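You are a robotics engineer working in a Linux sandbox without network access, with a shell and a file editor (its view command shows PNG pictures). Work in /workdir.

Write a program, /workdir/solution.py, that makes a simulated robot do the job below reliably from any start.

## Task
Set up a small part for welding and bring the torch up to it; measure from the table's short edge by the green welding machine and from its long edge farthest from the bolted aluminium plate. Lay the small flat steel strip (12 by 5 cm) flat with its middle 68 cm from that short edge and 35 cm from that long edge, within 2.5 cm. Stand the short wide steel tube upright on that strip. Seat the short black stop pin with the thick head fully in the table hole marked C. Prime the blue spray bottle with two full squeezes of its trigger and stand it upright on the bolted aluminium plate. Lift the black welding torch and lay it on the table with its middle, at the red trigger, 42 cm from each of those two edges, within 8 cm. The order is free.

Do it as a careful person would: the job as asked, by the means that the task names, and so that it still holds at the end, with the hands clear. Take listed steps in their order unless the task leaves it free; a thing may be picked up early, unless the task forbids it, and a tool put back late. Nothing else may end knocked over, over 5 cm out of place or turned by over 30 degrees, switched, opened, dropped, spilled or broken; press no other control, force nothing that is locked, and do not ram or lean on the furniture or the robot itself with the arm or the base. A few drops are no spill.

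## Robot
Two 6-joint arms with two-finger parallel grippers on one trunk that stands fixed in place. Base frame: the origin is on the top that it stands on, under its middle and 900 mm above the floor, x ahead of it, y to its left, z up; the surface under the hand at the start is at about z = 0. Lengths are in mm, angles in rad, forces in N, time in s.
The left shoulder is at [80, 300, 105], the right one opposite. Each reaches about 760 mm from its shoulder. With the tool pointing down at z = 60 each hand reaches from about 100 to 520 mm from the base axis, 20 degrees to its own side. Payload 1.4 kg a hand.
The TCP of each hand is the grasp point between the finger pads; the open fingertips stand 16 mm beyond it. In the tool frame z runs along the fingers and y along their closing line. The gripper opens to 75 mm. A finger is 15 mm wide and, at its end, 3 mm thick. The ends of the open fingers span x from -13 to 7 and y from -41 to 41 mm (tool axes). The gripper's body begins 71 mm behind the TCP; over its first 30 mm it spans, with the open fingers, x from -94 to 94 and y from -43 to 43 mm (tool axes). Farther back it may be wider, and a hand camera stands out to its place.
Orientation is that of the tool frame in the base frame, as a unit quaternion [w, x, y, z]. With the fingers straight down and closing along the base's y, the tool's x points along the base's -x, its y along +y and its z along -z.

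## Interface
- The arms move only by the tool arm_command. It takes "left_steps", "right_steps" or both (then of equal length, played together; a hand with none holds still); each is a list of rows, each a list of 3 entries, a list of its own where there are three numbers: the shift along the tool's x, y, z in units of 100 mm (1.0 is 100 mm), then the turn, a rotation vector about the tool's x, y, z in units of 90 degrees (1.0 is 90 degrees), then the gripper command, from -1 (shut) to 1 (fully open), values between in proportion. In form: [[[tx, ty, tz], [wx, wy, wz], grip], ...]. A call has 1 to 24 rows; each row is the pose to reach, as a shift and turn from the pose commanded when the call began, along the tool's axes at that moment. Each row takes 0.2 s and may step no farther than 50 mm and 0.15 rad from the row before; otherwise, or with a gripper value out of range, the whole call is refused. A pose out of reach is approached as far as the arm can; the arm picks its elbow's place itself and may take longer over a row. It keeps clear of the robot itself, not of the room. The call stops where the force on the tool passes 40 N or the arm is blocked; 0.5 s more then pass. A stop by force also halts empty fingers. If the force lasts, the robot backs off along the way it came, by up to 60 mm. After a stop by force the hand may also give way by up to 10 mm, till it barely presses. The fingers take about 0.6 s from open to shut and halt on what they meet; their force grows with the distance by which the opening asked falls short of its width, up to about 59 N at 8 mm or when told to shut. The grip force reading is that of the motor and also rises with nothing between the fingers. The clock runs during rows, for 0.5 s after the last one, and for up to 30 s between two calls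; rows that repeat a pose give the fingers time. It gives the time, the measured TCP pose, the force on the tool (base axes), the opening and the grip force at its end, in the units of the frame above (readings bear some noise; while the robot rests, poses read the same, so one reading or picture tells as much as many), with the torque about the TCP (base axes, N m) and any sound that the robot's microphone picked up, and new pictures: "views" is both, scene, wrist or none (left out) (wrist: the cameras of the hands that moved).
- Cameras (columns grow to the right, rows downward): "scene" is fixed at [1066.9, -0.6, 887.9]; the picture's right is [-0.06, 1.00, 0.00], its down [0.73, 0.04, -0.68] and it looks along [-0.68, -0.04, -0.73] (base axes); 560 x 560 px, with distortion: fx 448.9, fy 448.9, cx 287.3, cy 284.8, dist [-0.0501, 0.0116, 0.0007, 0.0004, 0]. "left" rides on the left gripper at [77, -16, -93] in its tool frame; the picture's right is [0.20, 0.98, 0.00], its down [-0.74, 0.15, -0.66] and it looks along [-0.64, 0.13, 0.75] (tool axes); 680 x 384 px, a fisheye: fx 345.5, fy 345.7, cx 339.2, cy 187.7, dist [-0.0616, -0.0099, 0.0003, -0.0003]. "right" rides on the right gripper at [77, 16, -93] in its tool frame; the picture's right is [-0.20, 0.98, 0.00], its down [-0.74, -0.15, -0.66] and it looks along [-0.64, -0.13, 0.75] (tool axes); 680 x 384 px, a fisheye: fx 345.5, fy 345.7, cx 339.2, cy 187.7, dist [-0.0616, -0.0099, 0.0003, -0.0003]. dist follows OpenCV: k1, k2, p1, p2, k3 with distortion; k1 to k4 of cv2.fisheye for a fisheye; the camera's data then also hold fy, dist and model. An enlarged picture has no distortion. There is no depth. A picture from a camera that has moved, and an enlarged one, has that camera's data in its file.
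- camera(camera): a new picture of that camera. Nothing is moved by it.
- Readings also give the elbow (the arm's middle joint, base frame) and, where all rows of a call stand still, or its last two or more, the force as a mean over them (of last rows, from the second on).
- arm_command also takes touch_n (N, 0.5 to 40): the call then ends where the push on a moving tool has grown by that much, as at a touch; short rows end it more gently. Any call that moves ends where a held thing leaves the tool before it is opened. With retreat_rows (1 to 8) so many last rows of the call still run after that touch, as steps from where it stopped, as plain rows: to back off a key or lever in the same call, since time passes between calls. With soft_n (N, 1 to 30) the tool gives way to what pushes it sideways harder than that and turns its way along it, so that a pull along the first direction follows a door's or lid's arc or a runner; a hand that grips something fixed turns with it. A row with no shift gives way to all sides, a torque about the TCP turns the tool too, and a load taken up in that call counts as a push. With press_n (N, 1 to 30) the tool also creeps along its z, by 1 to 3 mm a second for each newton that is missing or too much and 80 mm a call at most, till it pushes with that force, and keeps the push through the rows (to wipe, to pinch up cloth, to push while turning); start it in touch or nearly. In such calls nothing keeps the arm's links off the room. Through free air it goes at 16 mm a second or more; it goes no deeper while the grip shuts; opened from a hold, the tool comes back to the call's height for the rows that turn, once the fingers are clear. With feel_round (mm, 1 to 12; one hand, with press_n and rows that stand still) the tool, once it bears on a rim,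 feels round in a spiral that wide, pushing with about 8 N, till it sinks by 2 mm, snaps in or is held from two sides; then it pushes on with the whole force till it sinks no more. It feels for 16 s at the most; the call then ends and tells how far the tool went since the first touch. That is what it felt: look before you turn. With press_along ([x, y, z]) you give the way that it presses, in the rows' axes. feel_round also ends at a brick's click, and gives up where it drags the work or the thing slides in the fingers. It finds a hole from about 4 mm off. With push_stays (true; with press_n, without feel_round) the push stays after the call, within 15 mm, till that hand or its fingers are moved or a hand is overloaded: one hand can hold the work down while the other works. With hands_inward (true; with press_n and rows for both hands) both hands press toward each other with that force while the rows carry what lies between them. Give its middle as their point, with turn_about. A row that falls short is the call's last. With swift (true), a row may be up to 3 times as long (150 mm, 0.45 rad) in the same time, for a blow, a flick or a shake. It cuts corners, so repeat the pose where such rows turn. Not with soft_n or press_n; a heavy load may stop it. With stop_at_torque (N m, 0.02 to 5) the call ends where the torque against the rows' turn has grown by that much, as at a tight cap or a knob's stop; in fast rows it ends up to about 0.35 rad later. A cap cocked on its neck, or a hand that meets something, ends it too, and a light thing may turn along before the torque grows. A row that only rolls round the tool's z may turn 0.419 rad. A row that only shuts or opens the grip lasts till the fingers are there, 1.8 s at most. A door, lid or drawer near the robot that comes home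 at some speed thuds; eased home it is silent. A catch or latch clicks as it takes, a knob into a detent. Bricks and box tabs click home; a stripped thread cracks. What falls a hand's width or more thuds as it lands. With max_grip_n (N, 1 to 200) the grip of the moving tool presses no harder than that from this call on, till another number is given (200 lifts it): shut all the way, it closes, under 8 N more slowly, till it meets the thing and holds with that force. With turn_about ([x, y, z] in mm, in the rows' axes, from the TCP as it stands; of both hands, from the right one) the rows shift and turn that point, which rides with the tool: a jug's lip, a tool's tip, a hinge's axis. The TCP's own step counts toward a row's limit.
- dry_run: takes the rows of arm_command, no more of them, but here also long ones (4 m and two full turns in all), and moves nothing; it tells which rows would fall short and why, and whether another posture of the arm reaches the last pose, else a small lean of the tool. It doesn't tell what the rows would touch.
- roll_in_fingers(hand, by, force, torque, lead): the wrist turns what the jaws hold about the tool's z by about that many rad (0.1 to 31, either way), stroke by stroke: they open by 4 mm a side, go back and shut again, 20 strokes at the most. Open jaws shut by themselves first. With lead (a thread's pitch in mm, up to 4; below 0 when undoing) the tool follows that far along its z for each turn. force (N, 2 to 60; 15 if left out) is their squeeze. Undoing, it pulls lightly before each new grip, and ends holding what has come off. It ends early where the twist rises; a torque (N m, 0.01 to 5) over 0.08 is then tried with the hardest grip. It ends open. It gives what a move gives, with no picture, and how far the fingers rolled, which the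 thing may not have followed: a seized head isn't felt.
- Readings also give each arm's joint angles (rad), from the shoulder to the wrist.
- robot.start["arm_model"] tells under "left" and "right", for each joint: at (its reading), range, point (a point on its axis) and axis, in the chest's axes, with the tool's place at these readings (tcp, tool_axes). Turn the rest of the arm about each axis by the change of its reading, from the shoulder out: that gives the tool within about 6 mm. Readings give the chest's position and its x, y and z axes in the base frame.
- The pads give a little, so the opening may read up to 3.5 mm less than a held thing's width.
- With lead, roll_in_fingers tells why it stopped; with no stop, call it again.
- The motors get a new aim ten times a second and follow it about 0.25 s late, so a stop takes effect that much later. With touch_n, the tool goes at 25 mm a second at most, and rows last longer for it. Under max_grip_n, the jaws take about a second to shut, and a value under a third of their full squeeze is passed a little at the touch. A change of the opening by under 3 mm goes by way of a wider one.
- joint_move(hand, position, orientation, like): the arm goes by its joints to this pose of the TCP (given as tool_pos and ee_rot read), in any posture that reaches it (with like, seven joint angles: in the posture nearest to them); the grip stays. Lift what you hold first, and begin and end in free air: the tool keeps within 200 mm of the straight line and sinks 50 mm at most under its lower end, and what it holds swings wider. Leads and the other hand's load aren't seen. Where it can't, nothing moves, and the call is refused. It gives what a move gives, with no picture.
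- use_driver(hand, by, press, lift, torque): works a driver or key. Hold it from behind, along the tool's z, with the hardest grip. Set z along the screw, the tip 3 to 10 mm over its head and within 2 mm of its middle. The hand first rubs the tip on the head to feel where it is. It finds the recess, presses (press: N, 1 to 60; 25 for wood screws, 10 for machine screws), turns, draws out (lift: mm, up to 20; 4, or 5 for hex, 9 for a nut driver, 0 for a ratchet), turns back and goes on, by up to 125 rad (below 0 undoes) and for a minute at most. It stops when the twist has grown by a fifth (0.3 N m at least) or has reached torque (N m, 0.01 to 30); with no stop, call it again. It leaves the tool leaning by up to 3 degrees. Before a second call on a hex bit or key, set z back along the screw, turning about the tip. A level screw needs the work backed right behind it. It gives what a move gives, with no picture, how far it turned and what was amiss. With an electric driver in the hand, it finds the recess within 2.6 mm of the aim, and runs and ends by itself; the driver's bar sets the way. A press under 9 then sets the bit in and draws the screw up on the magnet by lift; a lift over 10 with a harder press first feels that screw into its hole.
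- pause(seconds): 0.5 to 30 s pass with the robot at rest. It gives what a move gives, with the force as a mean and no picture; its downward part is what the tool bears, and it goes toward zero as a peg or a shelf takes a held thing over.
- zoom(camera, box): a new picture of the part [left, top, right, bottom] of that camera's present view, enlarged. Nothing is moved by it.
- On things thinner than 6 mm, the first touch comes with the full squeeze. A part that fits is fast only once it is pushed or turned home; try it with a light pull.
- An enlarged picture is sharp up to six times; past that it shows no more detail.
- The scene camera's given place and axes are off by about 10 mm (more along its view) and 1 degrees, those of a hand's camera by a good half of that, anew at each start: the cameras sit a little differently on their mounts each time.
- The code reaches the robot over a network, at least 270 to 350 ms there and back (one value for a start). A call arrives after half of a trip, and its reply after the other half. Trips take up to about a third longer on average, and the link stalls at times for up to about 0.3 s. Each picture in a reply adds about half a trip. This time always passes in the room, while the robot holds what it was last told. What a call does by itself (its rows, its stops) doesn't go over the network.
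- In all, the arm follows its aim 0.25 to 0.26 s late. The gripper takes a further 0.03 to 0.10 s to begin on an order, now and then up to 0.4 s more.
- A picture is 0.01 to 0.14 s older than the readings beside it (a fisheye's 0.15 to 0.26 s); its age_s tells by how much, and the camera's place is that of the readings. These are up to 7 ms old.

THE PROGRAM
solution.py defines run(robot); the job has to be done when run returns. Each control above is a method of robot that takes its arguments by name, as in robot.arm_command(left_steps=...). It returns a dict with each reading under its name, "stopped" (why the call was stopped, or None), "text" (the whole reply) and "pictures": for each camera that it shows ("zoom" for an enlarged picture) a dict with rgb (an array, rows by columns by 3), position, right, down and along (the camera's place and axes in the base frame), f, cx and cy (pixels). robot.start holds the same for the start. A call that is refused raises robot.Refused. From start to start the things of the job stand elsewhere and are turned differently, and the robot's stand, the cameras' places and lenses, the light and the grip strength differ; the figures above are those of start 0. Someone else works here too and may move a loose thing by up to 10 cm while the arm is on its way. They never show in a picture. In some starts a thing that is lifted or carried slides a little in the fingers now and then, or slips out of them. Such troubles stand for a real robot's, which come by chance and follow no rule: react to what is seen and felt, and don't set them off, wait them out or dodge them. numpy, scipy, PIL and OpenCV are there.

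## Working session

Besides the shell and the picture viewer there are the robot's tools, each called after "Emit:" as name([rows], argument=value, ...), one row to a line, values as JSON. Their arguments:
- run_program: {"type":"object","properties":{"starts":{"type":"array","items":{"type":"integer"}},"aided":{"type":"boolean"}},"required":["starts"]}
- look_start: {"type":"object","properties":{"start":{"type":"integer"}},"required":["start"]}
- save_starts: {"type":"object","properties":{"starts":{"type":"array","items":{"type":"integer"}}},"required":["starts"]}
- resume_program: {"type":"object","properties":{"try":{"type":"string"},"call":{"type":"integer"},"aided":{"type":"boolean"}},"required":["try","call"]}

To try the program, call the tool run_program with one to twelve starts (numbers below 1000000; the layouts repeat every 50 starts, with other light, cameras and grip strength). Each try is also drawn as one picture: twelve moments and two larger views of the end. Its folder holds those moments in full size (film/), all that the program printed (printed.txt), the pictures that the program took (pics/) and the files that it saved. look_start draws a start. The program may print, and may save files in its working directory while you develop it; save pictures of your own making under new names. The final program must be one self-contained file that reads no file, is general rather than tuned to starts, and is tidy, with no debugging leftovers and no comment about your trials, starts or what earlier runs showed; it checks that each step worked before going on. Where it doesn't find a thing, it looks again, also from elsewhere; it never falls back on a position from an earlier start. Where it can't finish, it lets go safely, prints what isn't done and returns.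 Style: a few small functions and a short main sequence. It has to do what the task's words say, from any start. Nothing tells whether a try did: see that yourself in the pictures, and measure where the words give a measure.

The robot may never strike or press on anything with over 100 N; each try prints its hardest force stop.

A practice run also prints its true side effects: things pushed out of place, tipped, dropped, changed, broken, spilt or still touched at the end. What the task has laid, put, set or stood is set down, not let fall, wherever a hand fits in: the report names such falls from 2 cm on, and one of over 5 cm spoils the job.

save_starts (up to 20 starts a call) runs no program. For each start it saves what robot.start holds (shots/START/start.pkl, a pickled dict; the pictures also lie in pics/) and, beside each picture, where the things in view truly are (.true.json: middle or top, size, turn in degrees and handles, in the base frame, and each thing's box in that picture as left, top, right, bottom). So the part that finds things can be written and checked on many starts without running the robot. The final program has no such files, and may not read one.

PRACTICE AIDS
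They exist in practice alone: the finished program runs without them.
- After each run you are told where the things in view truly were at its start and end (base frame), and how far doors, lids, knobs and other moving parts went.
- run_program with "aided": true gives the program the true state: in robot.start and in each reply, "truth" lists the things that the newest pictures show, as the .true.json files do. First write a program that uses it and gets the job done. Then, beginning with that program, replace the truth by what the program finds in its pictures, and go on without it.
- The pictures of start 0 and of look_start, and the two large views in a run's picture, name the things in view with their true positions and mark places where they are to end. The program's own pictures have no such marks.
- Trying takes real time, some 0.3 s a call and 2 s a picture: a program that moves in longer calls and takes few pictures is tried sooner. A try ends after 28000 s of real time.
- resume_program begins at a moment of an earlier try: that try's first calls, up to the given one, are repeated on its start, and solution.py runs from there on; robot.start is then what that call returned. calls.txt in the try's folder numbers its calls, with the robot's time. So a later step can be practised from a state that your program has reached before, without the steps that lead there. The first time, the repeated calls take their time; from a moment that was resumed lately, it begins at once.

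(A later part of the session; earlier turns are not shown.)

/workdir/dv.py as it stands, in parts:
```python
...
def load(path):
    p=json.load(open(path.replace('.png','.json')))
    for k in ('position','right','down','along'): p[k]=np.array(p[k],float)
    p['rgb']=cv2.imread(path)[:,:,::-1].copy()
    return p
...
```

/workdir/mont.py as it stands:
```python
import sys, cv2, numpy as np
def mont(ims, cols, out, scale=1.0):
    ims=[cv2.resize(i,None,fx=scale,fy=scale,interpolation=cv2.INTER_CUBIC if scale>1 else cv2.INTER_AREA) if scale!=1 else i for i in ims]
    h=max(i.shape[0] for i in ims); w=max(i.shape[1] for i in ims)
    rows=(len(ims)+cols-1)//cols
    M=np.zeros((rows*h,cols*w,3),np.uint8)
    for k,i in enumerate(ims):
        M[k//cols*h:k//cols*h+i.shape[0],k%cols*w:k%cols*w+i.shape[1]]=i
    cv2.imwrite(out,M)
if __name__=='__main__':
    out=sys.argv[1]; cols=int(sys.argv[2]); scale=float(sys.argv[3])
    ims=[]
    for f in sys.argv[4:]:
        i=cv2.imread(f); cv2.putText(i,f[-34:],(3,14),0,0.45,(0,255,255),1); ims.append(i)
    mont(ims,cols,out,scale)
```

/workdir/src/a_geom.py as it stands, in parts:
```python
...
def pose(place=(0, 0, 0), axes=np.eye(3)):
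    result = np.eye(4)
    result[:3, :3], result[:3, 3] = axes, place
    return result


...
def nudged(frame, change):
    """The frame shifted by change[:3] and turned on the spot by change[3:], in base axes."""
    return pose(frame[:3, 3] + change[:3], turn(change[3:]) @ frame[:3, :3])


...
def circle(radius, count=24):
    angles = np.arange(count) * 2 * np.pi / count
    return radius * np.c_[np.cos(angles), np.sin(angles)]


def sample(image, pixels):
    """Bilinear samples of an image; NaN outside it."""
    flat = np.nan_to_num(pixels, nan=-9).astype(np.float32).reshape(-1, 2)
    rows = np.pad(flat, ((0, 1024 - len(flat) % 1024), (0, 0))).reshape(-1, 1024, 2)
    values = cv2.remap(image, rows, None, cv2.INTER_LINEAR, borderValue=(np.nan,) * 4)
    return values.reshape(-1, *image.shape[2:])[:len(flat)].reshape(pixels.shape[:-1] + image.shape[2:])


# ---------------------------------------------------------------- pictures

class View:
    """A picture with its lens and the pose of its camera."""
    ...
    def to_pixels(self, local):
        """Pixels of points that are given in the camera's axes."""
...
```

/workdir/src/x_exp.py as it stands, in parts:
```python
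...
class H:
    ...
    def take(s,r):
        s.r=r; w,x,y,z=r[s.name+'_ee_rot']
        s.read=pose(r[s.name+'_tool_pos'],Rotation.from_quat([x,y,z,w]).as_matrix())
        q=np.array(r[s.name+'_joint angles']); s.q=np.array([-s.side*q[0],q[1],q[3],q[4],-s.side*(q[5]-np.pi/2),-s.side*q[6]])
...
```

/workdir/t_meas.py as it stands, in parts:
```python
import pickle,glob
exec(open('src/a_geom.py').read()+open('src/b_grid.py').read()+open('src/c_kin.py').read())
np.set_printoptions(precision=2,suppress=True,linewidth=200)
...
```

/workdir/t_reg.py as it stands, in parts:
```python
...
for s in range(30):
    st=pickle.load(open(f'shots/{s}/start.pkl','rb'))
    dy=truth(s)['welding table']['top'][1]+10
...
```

View /workdir/viz/a.png

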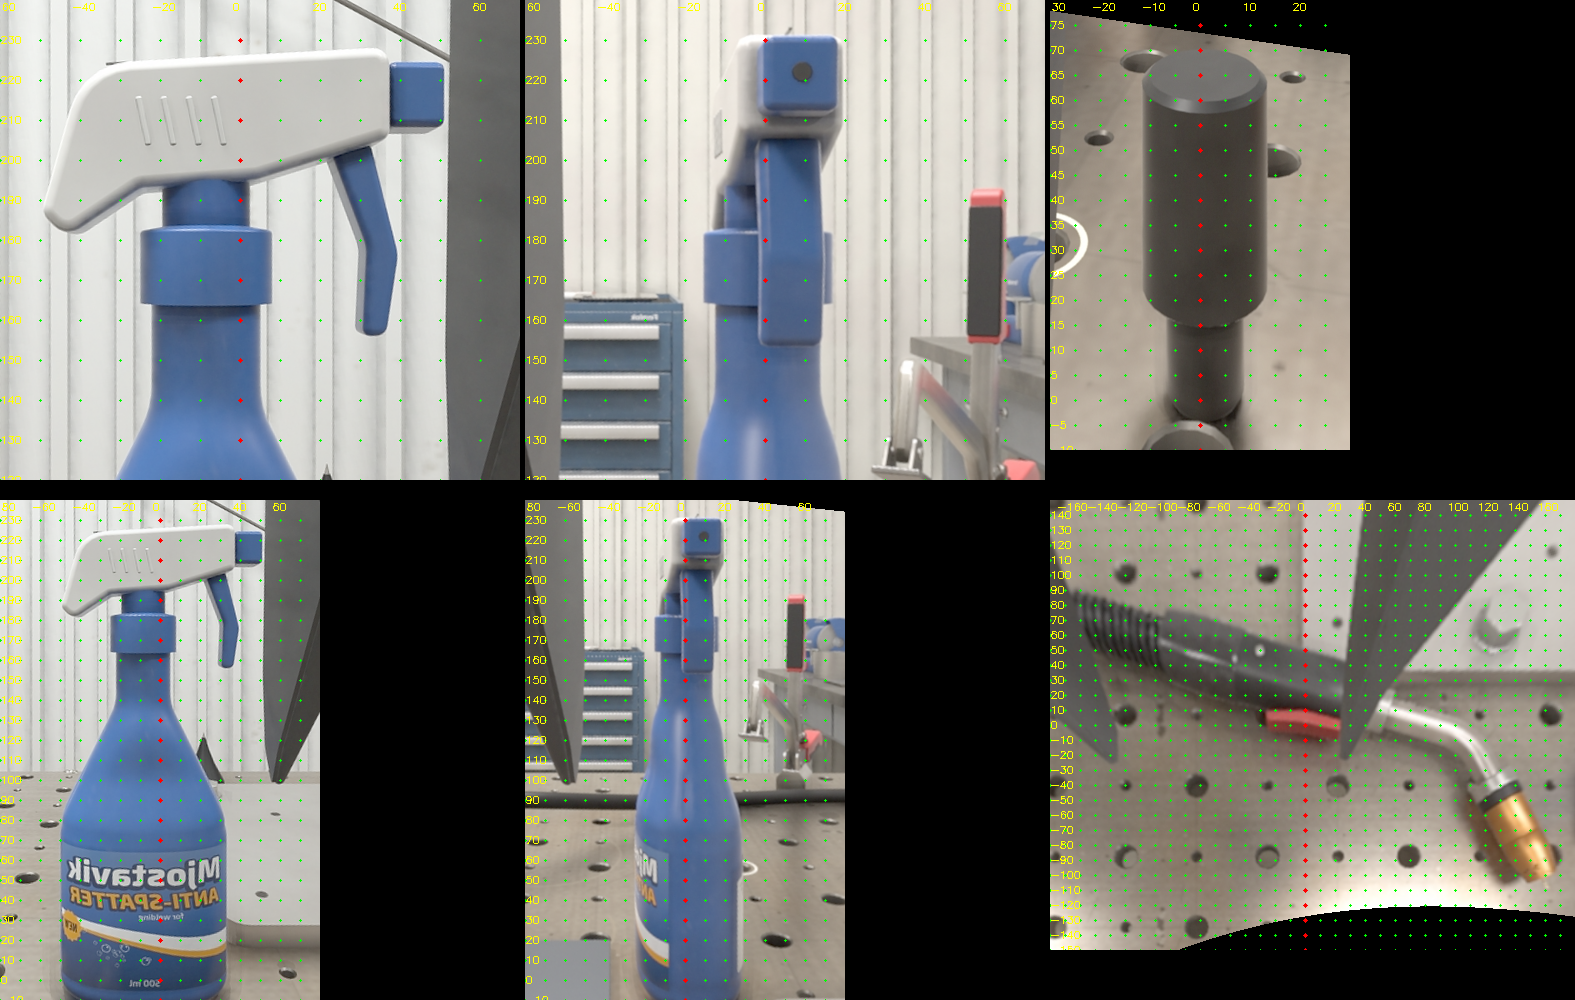

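```bash
cd /workdir
cat > t_finger.py <<'E'
import pickle,glob
exec(open('src/a_geom.py').read())
np.set_printoptions(precision=2,suppress=True,linewidth=200)
def readpose(r,n):
    w,x,y,z=r[n+'_ee_rot']; return pose(r[n+'_tool_pos'],Rotation.from_quat([x,y,z,w]).as_matrix())
ZO=np.array([-40,-25,-10,0,8,13.5]); ZI=np.array([14,8,0,-10,-22.])
shape0=np.r_[21,13,8,5.5,4,3, -7,-12,-19,-28,-39]
def poly(shape,w):
    o=np.c_[np.full(6,7.),w/2+shape[:6],ZO]; i=np.c_[shape[6:],np.full(5,w/2),ZI]
    tip=np.array([[4.5,w/2+2.6,16],[-3.5,w/2+.5,16]])
    c=np.r_[o,tip,i]
    t=(np.arange(4)+.5)/4
    pts=(c[:-1,None]+(c[1:]-c[:-1])[:,None]*t[:,None]).reshape(-1,3); tan=np.repeat(c[1:]-c[:-1],4,0)
    return np.r_[pts,pts*(1,-1,1)],np.r_[tan,-tan*(1,-1,1)]
def edges(v,px,nr,reach):
    steps=np.arange(-reach-.5,reach+.6,.5)
    prof=sample(v.log,px[:,None]+nr[:,None]*steps[:,None]).mean(2)
    return np.nan_to_num(prof[:,2:]-prof[:,:-2]),steps[1:-1]
def pn(v,M,pts,tan):
    f=lambda p:v.to_pixels((p-M[:3,3])@M[:3,:3])
    px=f(pts); d=f(pts+tan*.01)-px; d/=np.linalg.norm(d,axis=1,keepdims=True)
    return px,np.c_[d[:,1],-d[:,0]]*-1
from itertools import product
D=[]
for s in range(30):
    st=pickle.load(open(f'shots/{s}/start.pkl','rb'))
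    for n in ('left','right'):
        v=View(st['pictures'][n]); M=np.linalg.inv(readpose(st,n))@v.told
        pts,tan=poly(shape0,75); px,nr=pn(v,M,pts,tan)
        sh=np.array(list(product(np.arange(-12,12.1,1.5),repeat=3)))
        P=v.to_pixels((pts[None,::2]-M[:3,3]-sh[:,None])@M[:3,:3]); g=v.log.mean(2)
        sc=np.nanmean(np.clip(sample(g,P+3*nr[::2])-sample(g,P-3*nr[::2]),-.3,.5),1)
        D.append(dict(v=v,M=M,c=np.r_[sh[sc.argmax()],0,0,0],sc=sc.max(),s=s,n=n))
shape=shape0.astype(float)
for reach in (7,5,4,3,3,2,2,2):
    pts,tan=poly(shape,75)
    for d in D:
        px,nr=pn(d['v'],nudged(d['M'],d['c']),pts,tan); S,t=edges(d['v'],px,nr,reach)
        k=S.argmax(1); d['t']=px+nr*t[k][:,None]; d['nr']=nr; d['w']=(S.max(1)>.05)*1.
    def r1(d,c,pts):
        M=nudged(d['M'],c); return ((d['v'].to_pixels((pts-M[:3,3])@M[:3,:3])-d['t'])*d['nr']).sum(1)*d['w']/.7
    for it in range(3):
        pts,_=poly(shape,75)
        for d in D: d['c']=least_squares(lambda c:np.r_[r1(d,c,pts),c[:3]/4,c[3:]/.006],d['c'],loss='soft_l1',x_scale=[1,1,1,.01,.01,.01]).x
        shape=least_squares(lambda sh:np.concatenate([r1(d,d['c'],poly(sh,75)[0]) for d in D]),shape,loss='soft_l1').x
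    C=np.array([d['c'] for d in D]); C[:,3:]=np.degrees(C[:,3:])
    print(shape,'L',C[::2].mean(0),'R',C[1::2].mean(0),C.std(0))
R=np.array([r1(d,d['c'],poly(shape,75)[0]) for d in D]); print(np.median(R,0).reshape(2,-1,4).mean(2),np.median(np.abs(R)),[round(d['sc'],2) for d in D])
ims=[]
for d in D[2:8]:
    im=cv2.resize(np.uint8(255*(d['v'].rgb/255)**.6),None,fx=2,fy=2,interpolation=cv2.INTER_CUBIC); px,nr=pn(d['v'],nudged(d['M'],d['c']),*poly(shape,75))
    for p in px: cv2.circle(im,tuple((p*2+1).astype(int).tolist()),1,(0,255,0),-1)
    ims.append(im[160:680,260:1160,::-1])
from mont import mont
mont(ims[:4],2,'viz/a.png',.8)
E
python3 t_finger.py
```

```text
[ 19.86  13.36   7.08   5.13   3.73   2.45  -5.06 -10.77 -16.6  -22.77 -30.83] L [ 1.16  0.16  3.64 -0.28 -1.47 -0.16] R [ 2.16  0.95  2.3   0.41 -1.42  0.72] [5.14 4.47 6.41 0.68 0.58 0.89]
[ 19.87  13.02   6.8    5.14   3.44   2.24  -3.15  -9.26 -15.88 -22.31 -30.2 ] L [ 1.9   0.4   2.66 -0.29 -1.78 -0.03] R [ 2.87  0.99  1.6   0.39 -1.79  0.75] [5.21 4.37 6.36 0.62 0.46 0.92]
[ 19.69  12.79   6.72   5.07   3.36   2.19  -2.25  -8.77 -15.29 -22.   -29.77] L [ 1.89  0.23  2.18 -0.33 -1.78 -0.09] R [ 2.89  0.62  1.06  0.3  -1.74  0.61] [5.2  4.31 6.48 0.66 0.45 0.86]
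[ 19.45  12.65   6.67   5.07   3.38   2.28  -1.67  -8.52 -15.04 -21.92 -29.75] L [ 1.52  0.32  1.61 -0.35 -1.49 -0.05] R [ 2.6   0.15  0.42  0.25 -1.45  0.39] [5.32 4.05 6.47 0.57 0.48 0.72]
[ 19.19  12.47   6.67   5.12   3.5    2.34  -2.07  -8.06 -14.88 -21.73 -29.67] L [ 1.09  0.41  0.73 -0.27 -1.1  -0.04] R [ 1.98  0.73 -0.28  0.33 -1.09  0.63] [5.17 3.93 6.46 0.57 0.44 0.81]
[ 18.98  12.33   6.65   5.1    3.56   2.31  -2.33  -7.8  -14.84 -21.78 -29.87] L [ 0.6   0.15  0.32 -0.32 -0.83 -0.14] R [ 1.6   0.17 -0.77  0.2  -0.77  0.42] [5.16 4.06 6.5  0.54 0.46 0.68]
[ 18.84  12.22   6.54   5.05   3.49   2.24  -1.63  -8.   -14.8  -21.86 -29.9 ] L [ 0.39  0.06  0.2  -0.33 -0.76 -0.19] R [ 1.49  0.08 -0.82  0.18 -0.74  0.39] [5.19 4.01 6.5  0.53 0.49 0.7 ]
[ 18.65  12.08   6.54   5.02   3.49   2.25  -1.84  -7.77 -14.79 -21.74 -29.89] L [ 0.13  0.14 -0.26 -0.27 -0.55 -0.19] R [ 1.16  0.45 -1.2   0.21 -0.57  0.56] [5.1  3.81 6.48 0.48 0.4  0.69]
[[-0.07  0.26 -0.4   0.04 -0.1  -0.22 -0.5   0.    0.22  0.04  0.01  0.02]
 [-0.06  0.25 -0.02  0.   -0.01 -0.05 -0.62  0.    0.    0.03  0.08  0.61]] 0.26056194300089086 [np.float32(0.24), np.float32(0.22), np.float32(0.21), np.float32(0.41), np.float32(0.22), np.float32(0.37), np.float32(0.33), np.float32(0.3), np.float32(0.29), np.float32(0.43), np.float32(0.23), np.float32(0.38), np.float32(0.3), np.float32(0.34), np.float32(0.22), np.float32(0.31), np.float32(0.26), np.float32(0.37), np.float32(0.24), np.float32(0.21), np.float32(0.32), np.float32(0.34), np.float32(0.22), np.float32(0.36), np.float32(0.26), np.float32(0.37), np.float32(0.25), np.float32(0.4), np.float32(0.31), np.float32(0.35), np.float32(0.31), np.float32(0.35), np.float32(0.31), np.float32(0.27), np.float32(0.26), np.float32(0.35), np.float32(0.22), np.float32(0.44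), np.float32(0.27), np.float32(0.26), np.float32(0.31), np.float32(0.33), np.float32(0.35), np.float32(0.4), np.float32(0.26), np.float32(0.38), np.float32(0.26), np.float32(0.41), np.float32(0.31), np.float32(0.25), np.float32(0.29), np.float32(0.36), np.float32(0.24), np.float32(0.32), np.float32(0.35), np.float32(0.37), np.float32(0.3), np.float32(0.25), np.float32(0.26), np.float32(0.39)]
```

View /workdir/viz/a.png

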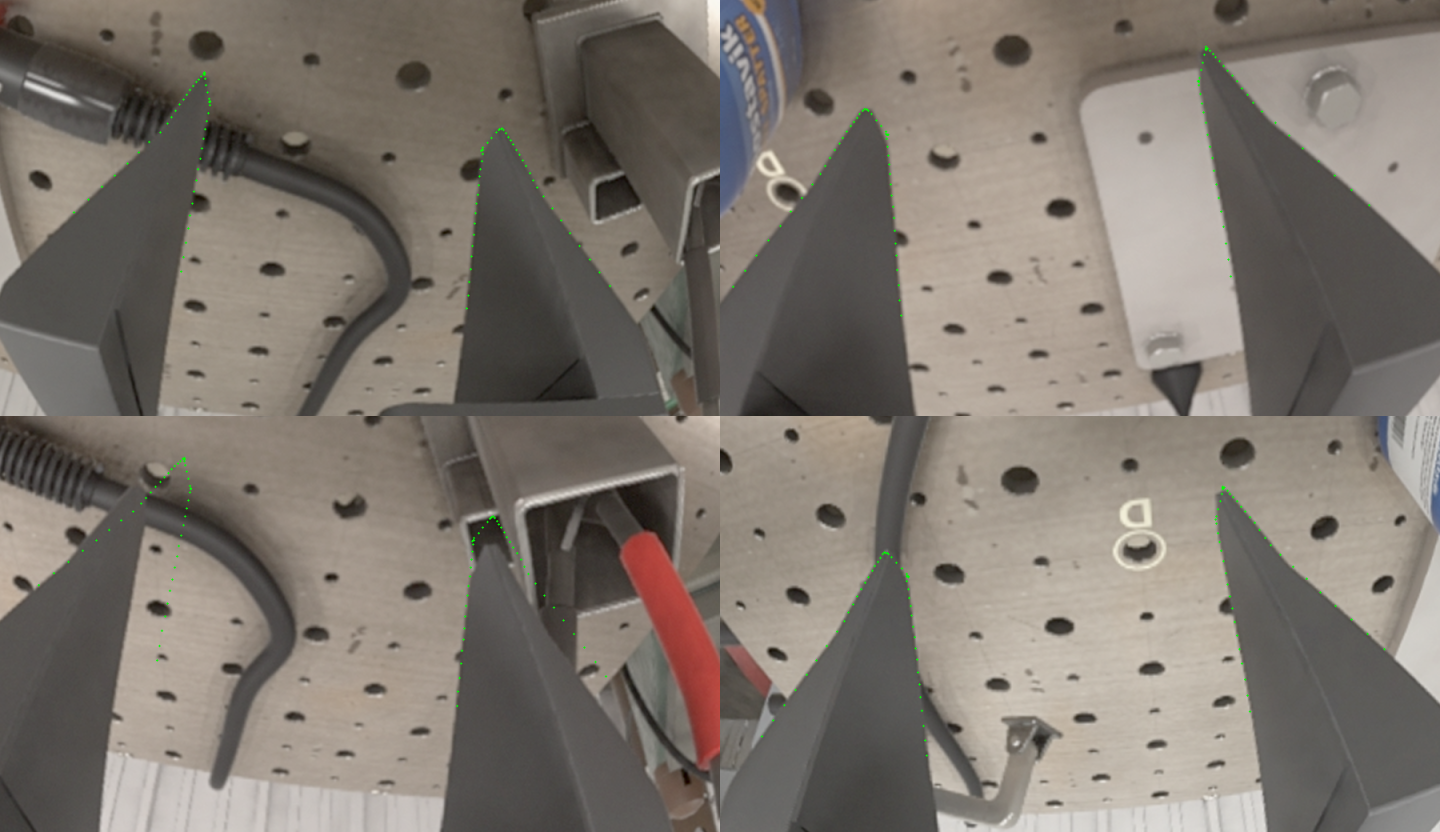

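```bash
cd /workdir; sed -i 's/^shape0=.*/shape0=np.r_[18.65,12.08,6.54,5.02,3.49,2.25,-3,-7.77,-14.79,-21.74,-29.89]/; s/for reach in (7,5,4,3,3,2,2,2)/for reach in (4,3,2,2,2,2,1.5,1.5)/; s/np.arange(-12,12.1,1.5)/np.arange(-15,15.1,1.5)/; s/,\[round(d\[.sc.\],2) for d in D\])/); print(np.c_[C[:12],[np.mean(np.abs(r)[d["w"]>0]) for r,d in zip(R,D)][:12]]); print(np.array([d["sc"] for d in D]))/' t_finger.py; python3 t_finger.py | tail -22
```

```text
[ 18.29  11.78   6.39   4.88   3.41   2.23  -2.34  -7.86 -14.88 -21.95 -30.04] L [ 0.07  1.26  1.71  0.07 -0.03 -0.15] R [ 0.18  0.37 -0.92  0.13 -0.26  0.52] [6.15 3.78 6.94 0.51 0.58 0.68]
[ 18.22  11.72   6.33   4.82   3.33   2.2   -1.78  -8.03 -14.88 -22.06 -30.08] L [-0.06  1.15  1.62  0.05  0.02 -0.2 ] R [ 0.16  0.08 -0.89  0.09 -0.26  0.41] [6.13 3.79 6.92 0.5  0.73 0.62]
[ 18.12  11.64   6.32   4.81   3.31   2.19  -2.04  -7.99 -14.89 -22.   -30.09] L [ 0.02  1.24  1.82  0.05 -0.12 -0.16] R [-0.06  0.58 -1.08  0.14 -0.18  0.62] [6.28 3.77 7.17 0.48 0.35 0.7 ]
[ 18.06  11.58   6.29   4.79   3.32   2.17  -2.28  -7.97 -14.99 -22.05 -30.13] L [-0.27  1.    1.53  0.04  0.06 -0.27] R [-0.16  0.36 -1.17  0.1  -0.11  0.54] [6.14 3.66 7.05 0.49 0.51 0.63]
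[ 18.02  11.55   6.24   4.76   3.26   2.17  -2.2   -8.08 -15.03 -22.17 -30.28] L [-0.42  1.07  1.52  0.05  0.13 -0.26] R [-0.2   0.14 -1.07  0.07 -0.11  0.45] [6.1  3.87 6.99 0.48 0.62 0.62]
[ 17.97  11.51   6.22   4.74   3.26   2.12  -2.39  -8.15 -15.15 -22.21 -30.35] L [-0.54  0.91  1.5   0.03  0.18 -0.33] R [-0.27  0.06 -1.09  0.05 -0.07  0.43] [6.06 3.78 6.96 0.48 0.69 0.61]
[[-0.06  0.35 -0.34  0.01  0.05 -0.19 -0.62  0.    0.05  0.02  0.03  0.4 ]
 [-0.05  0.18 -0.    0.    0.    0.02 -0.51  0.    0.03  0.    0.    0.02]] 0.15389929080501485
[[  7.11  -2.42  10.37   1.08   2.74  -0.31   0.96]
 [  8.97   5.24 -16.96  -0.76  -0.07   1.17   0.98]
 [ 10.07  -1.57   2.97   1.85   2.25  -0.31   0.89]
 [-11.33   2.04   3.95  -0.08   0.01  -0.48   0.63]
 [-12.41   6.19   7.22   0.04  -0.86  -0.35   0.95]
 [ -5.76   0.94   5.91   0.02  -0.15   1.24   0.66]
 [  0.22   0.05  -3.43   0.07  -0.21  -0.02   0.72]
 [ -5.41   3.91   3.5   -0.03   0.13   0.15   0.86]
 [ -5.08  10.05  10.38   0.11   0.16   0.19   1.03]
 [  1.5    2.7   -1.06   0.06   0.19   0.82   0.63]
 [  0.55  -0.88   9.88  -0.88  -0.06  -0.94   0.64]
 [  5.17   3.55 -12.73  -0.3   -0.23   0.74   0.7 ]]
[0.24 0.27 0.22 0.45 0.28 0.36 0.3  0.35 0.3  0.48 0.25 0.4  0.3  0.32 0.26 0.36 0.29 0.39 0.28 0.26 0.35 0.34 0.25 0.39 0.27 0.36 0.24 0.45 0.32 0.42 0.27 0.38 0.32 0.37 0.24 0.43 0.26 0.48 0.31
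 0.31 0.29 0.41 0.33 0.43 0.26 0.42 0.27 0.45 0.28 0.28 0.28 0.4  0.23 0.33 0.34 0.37 0.31 0.3  0.28 0.45]
```

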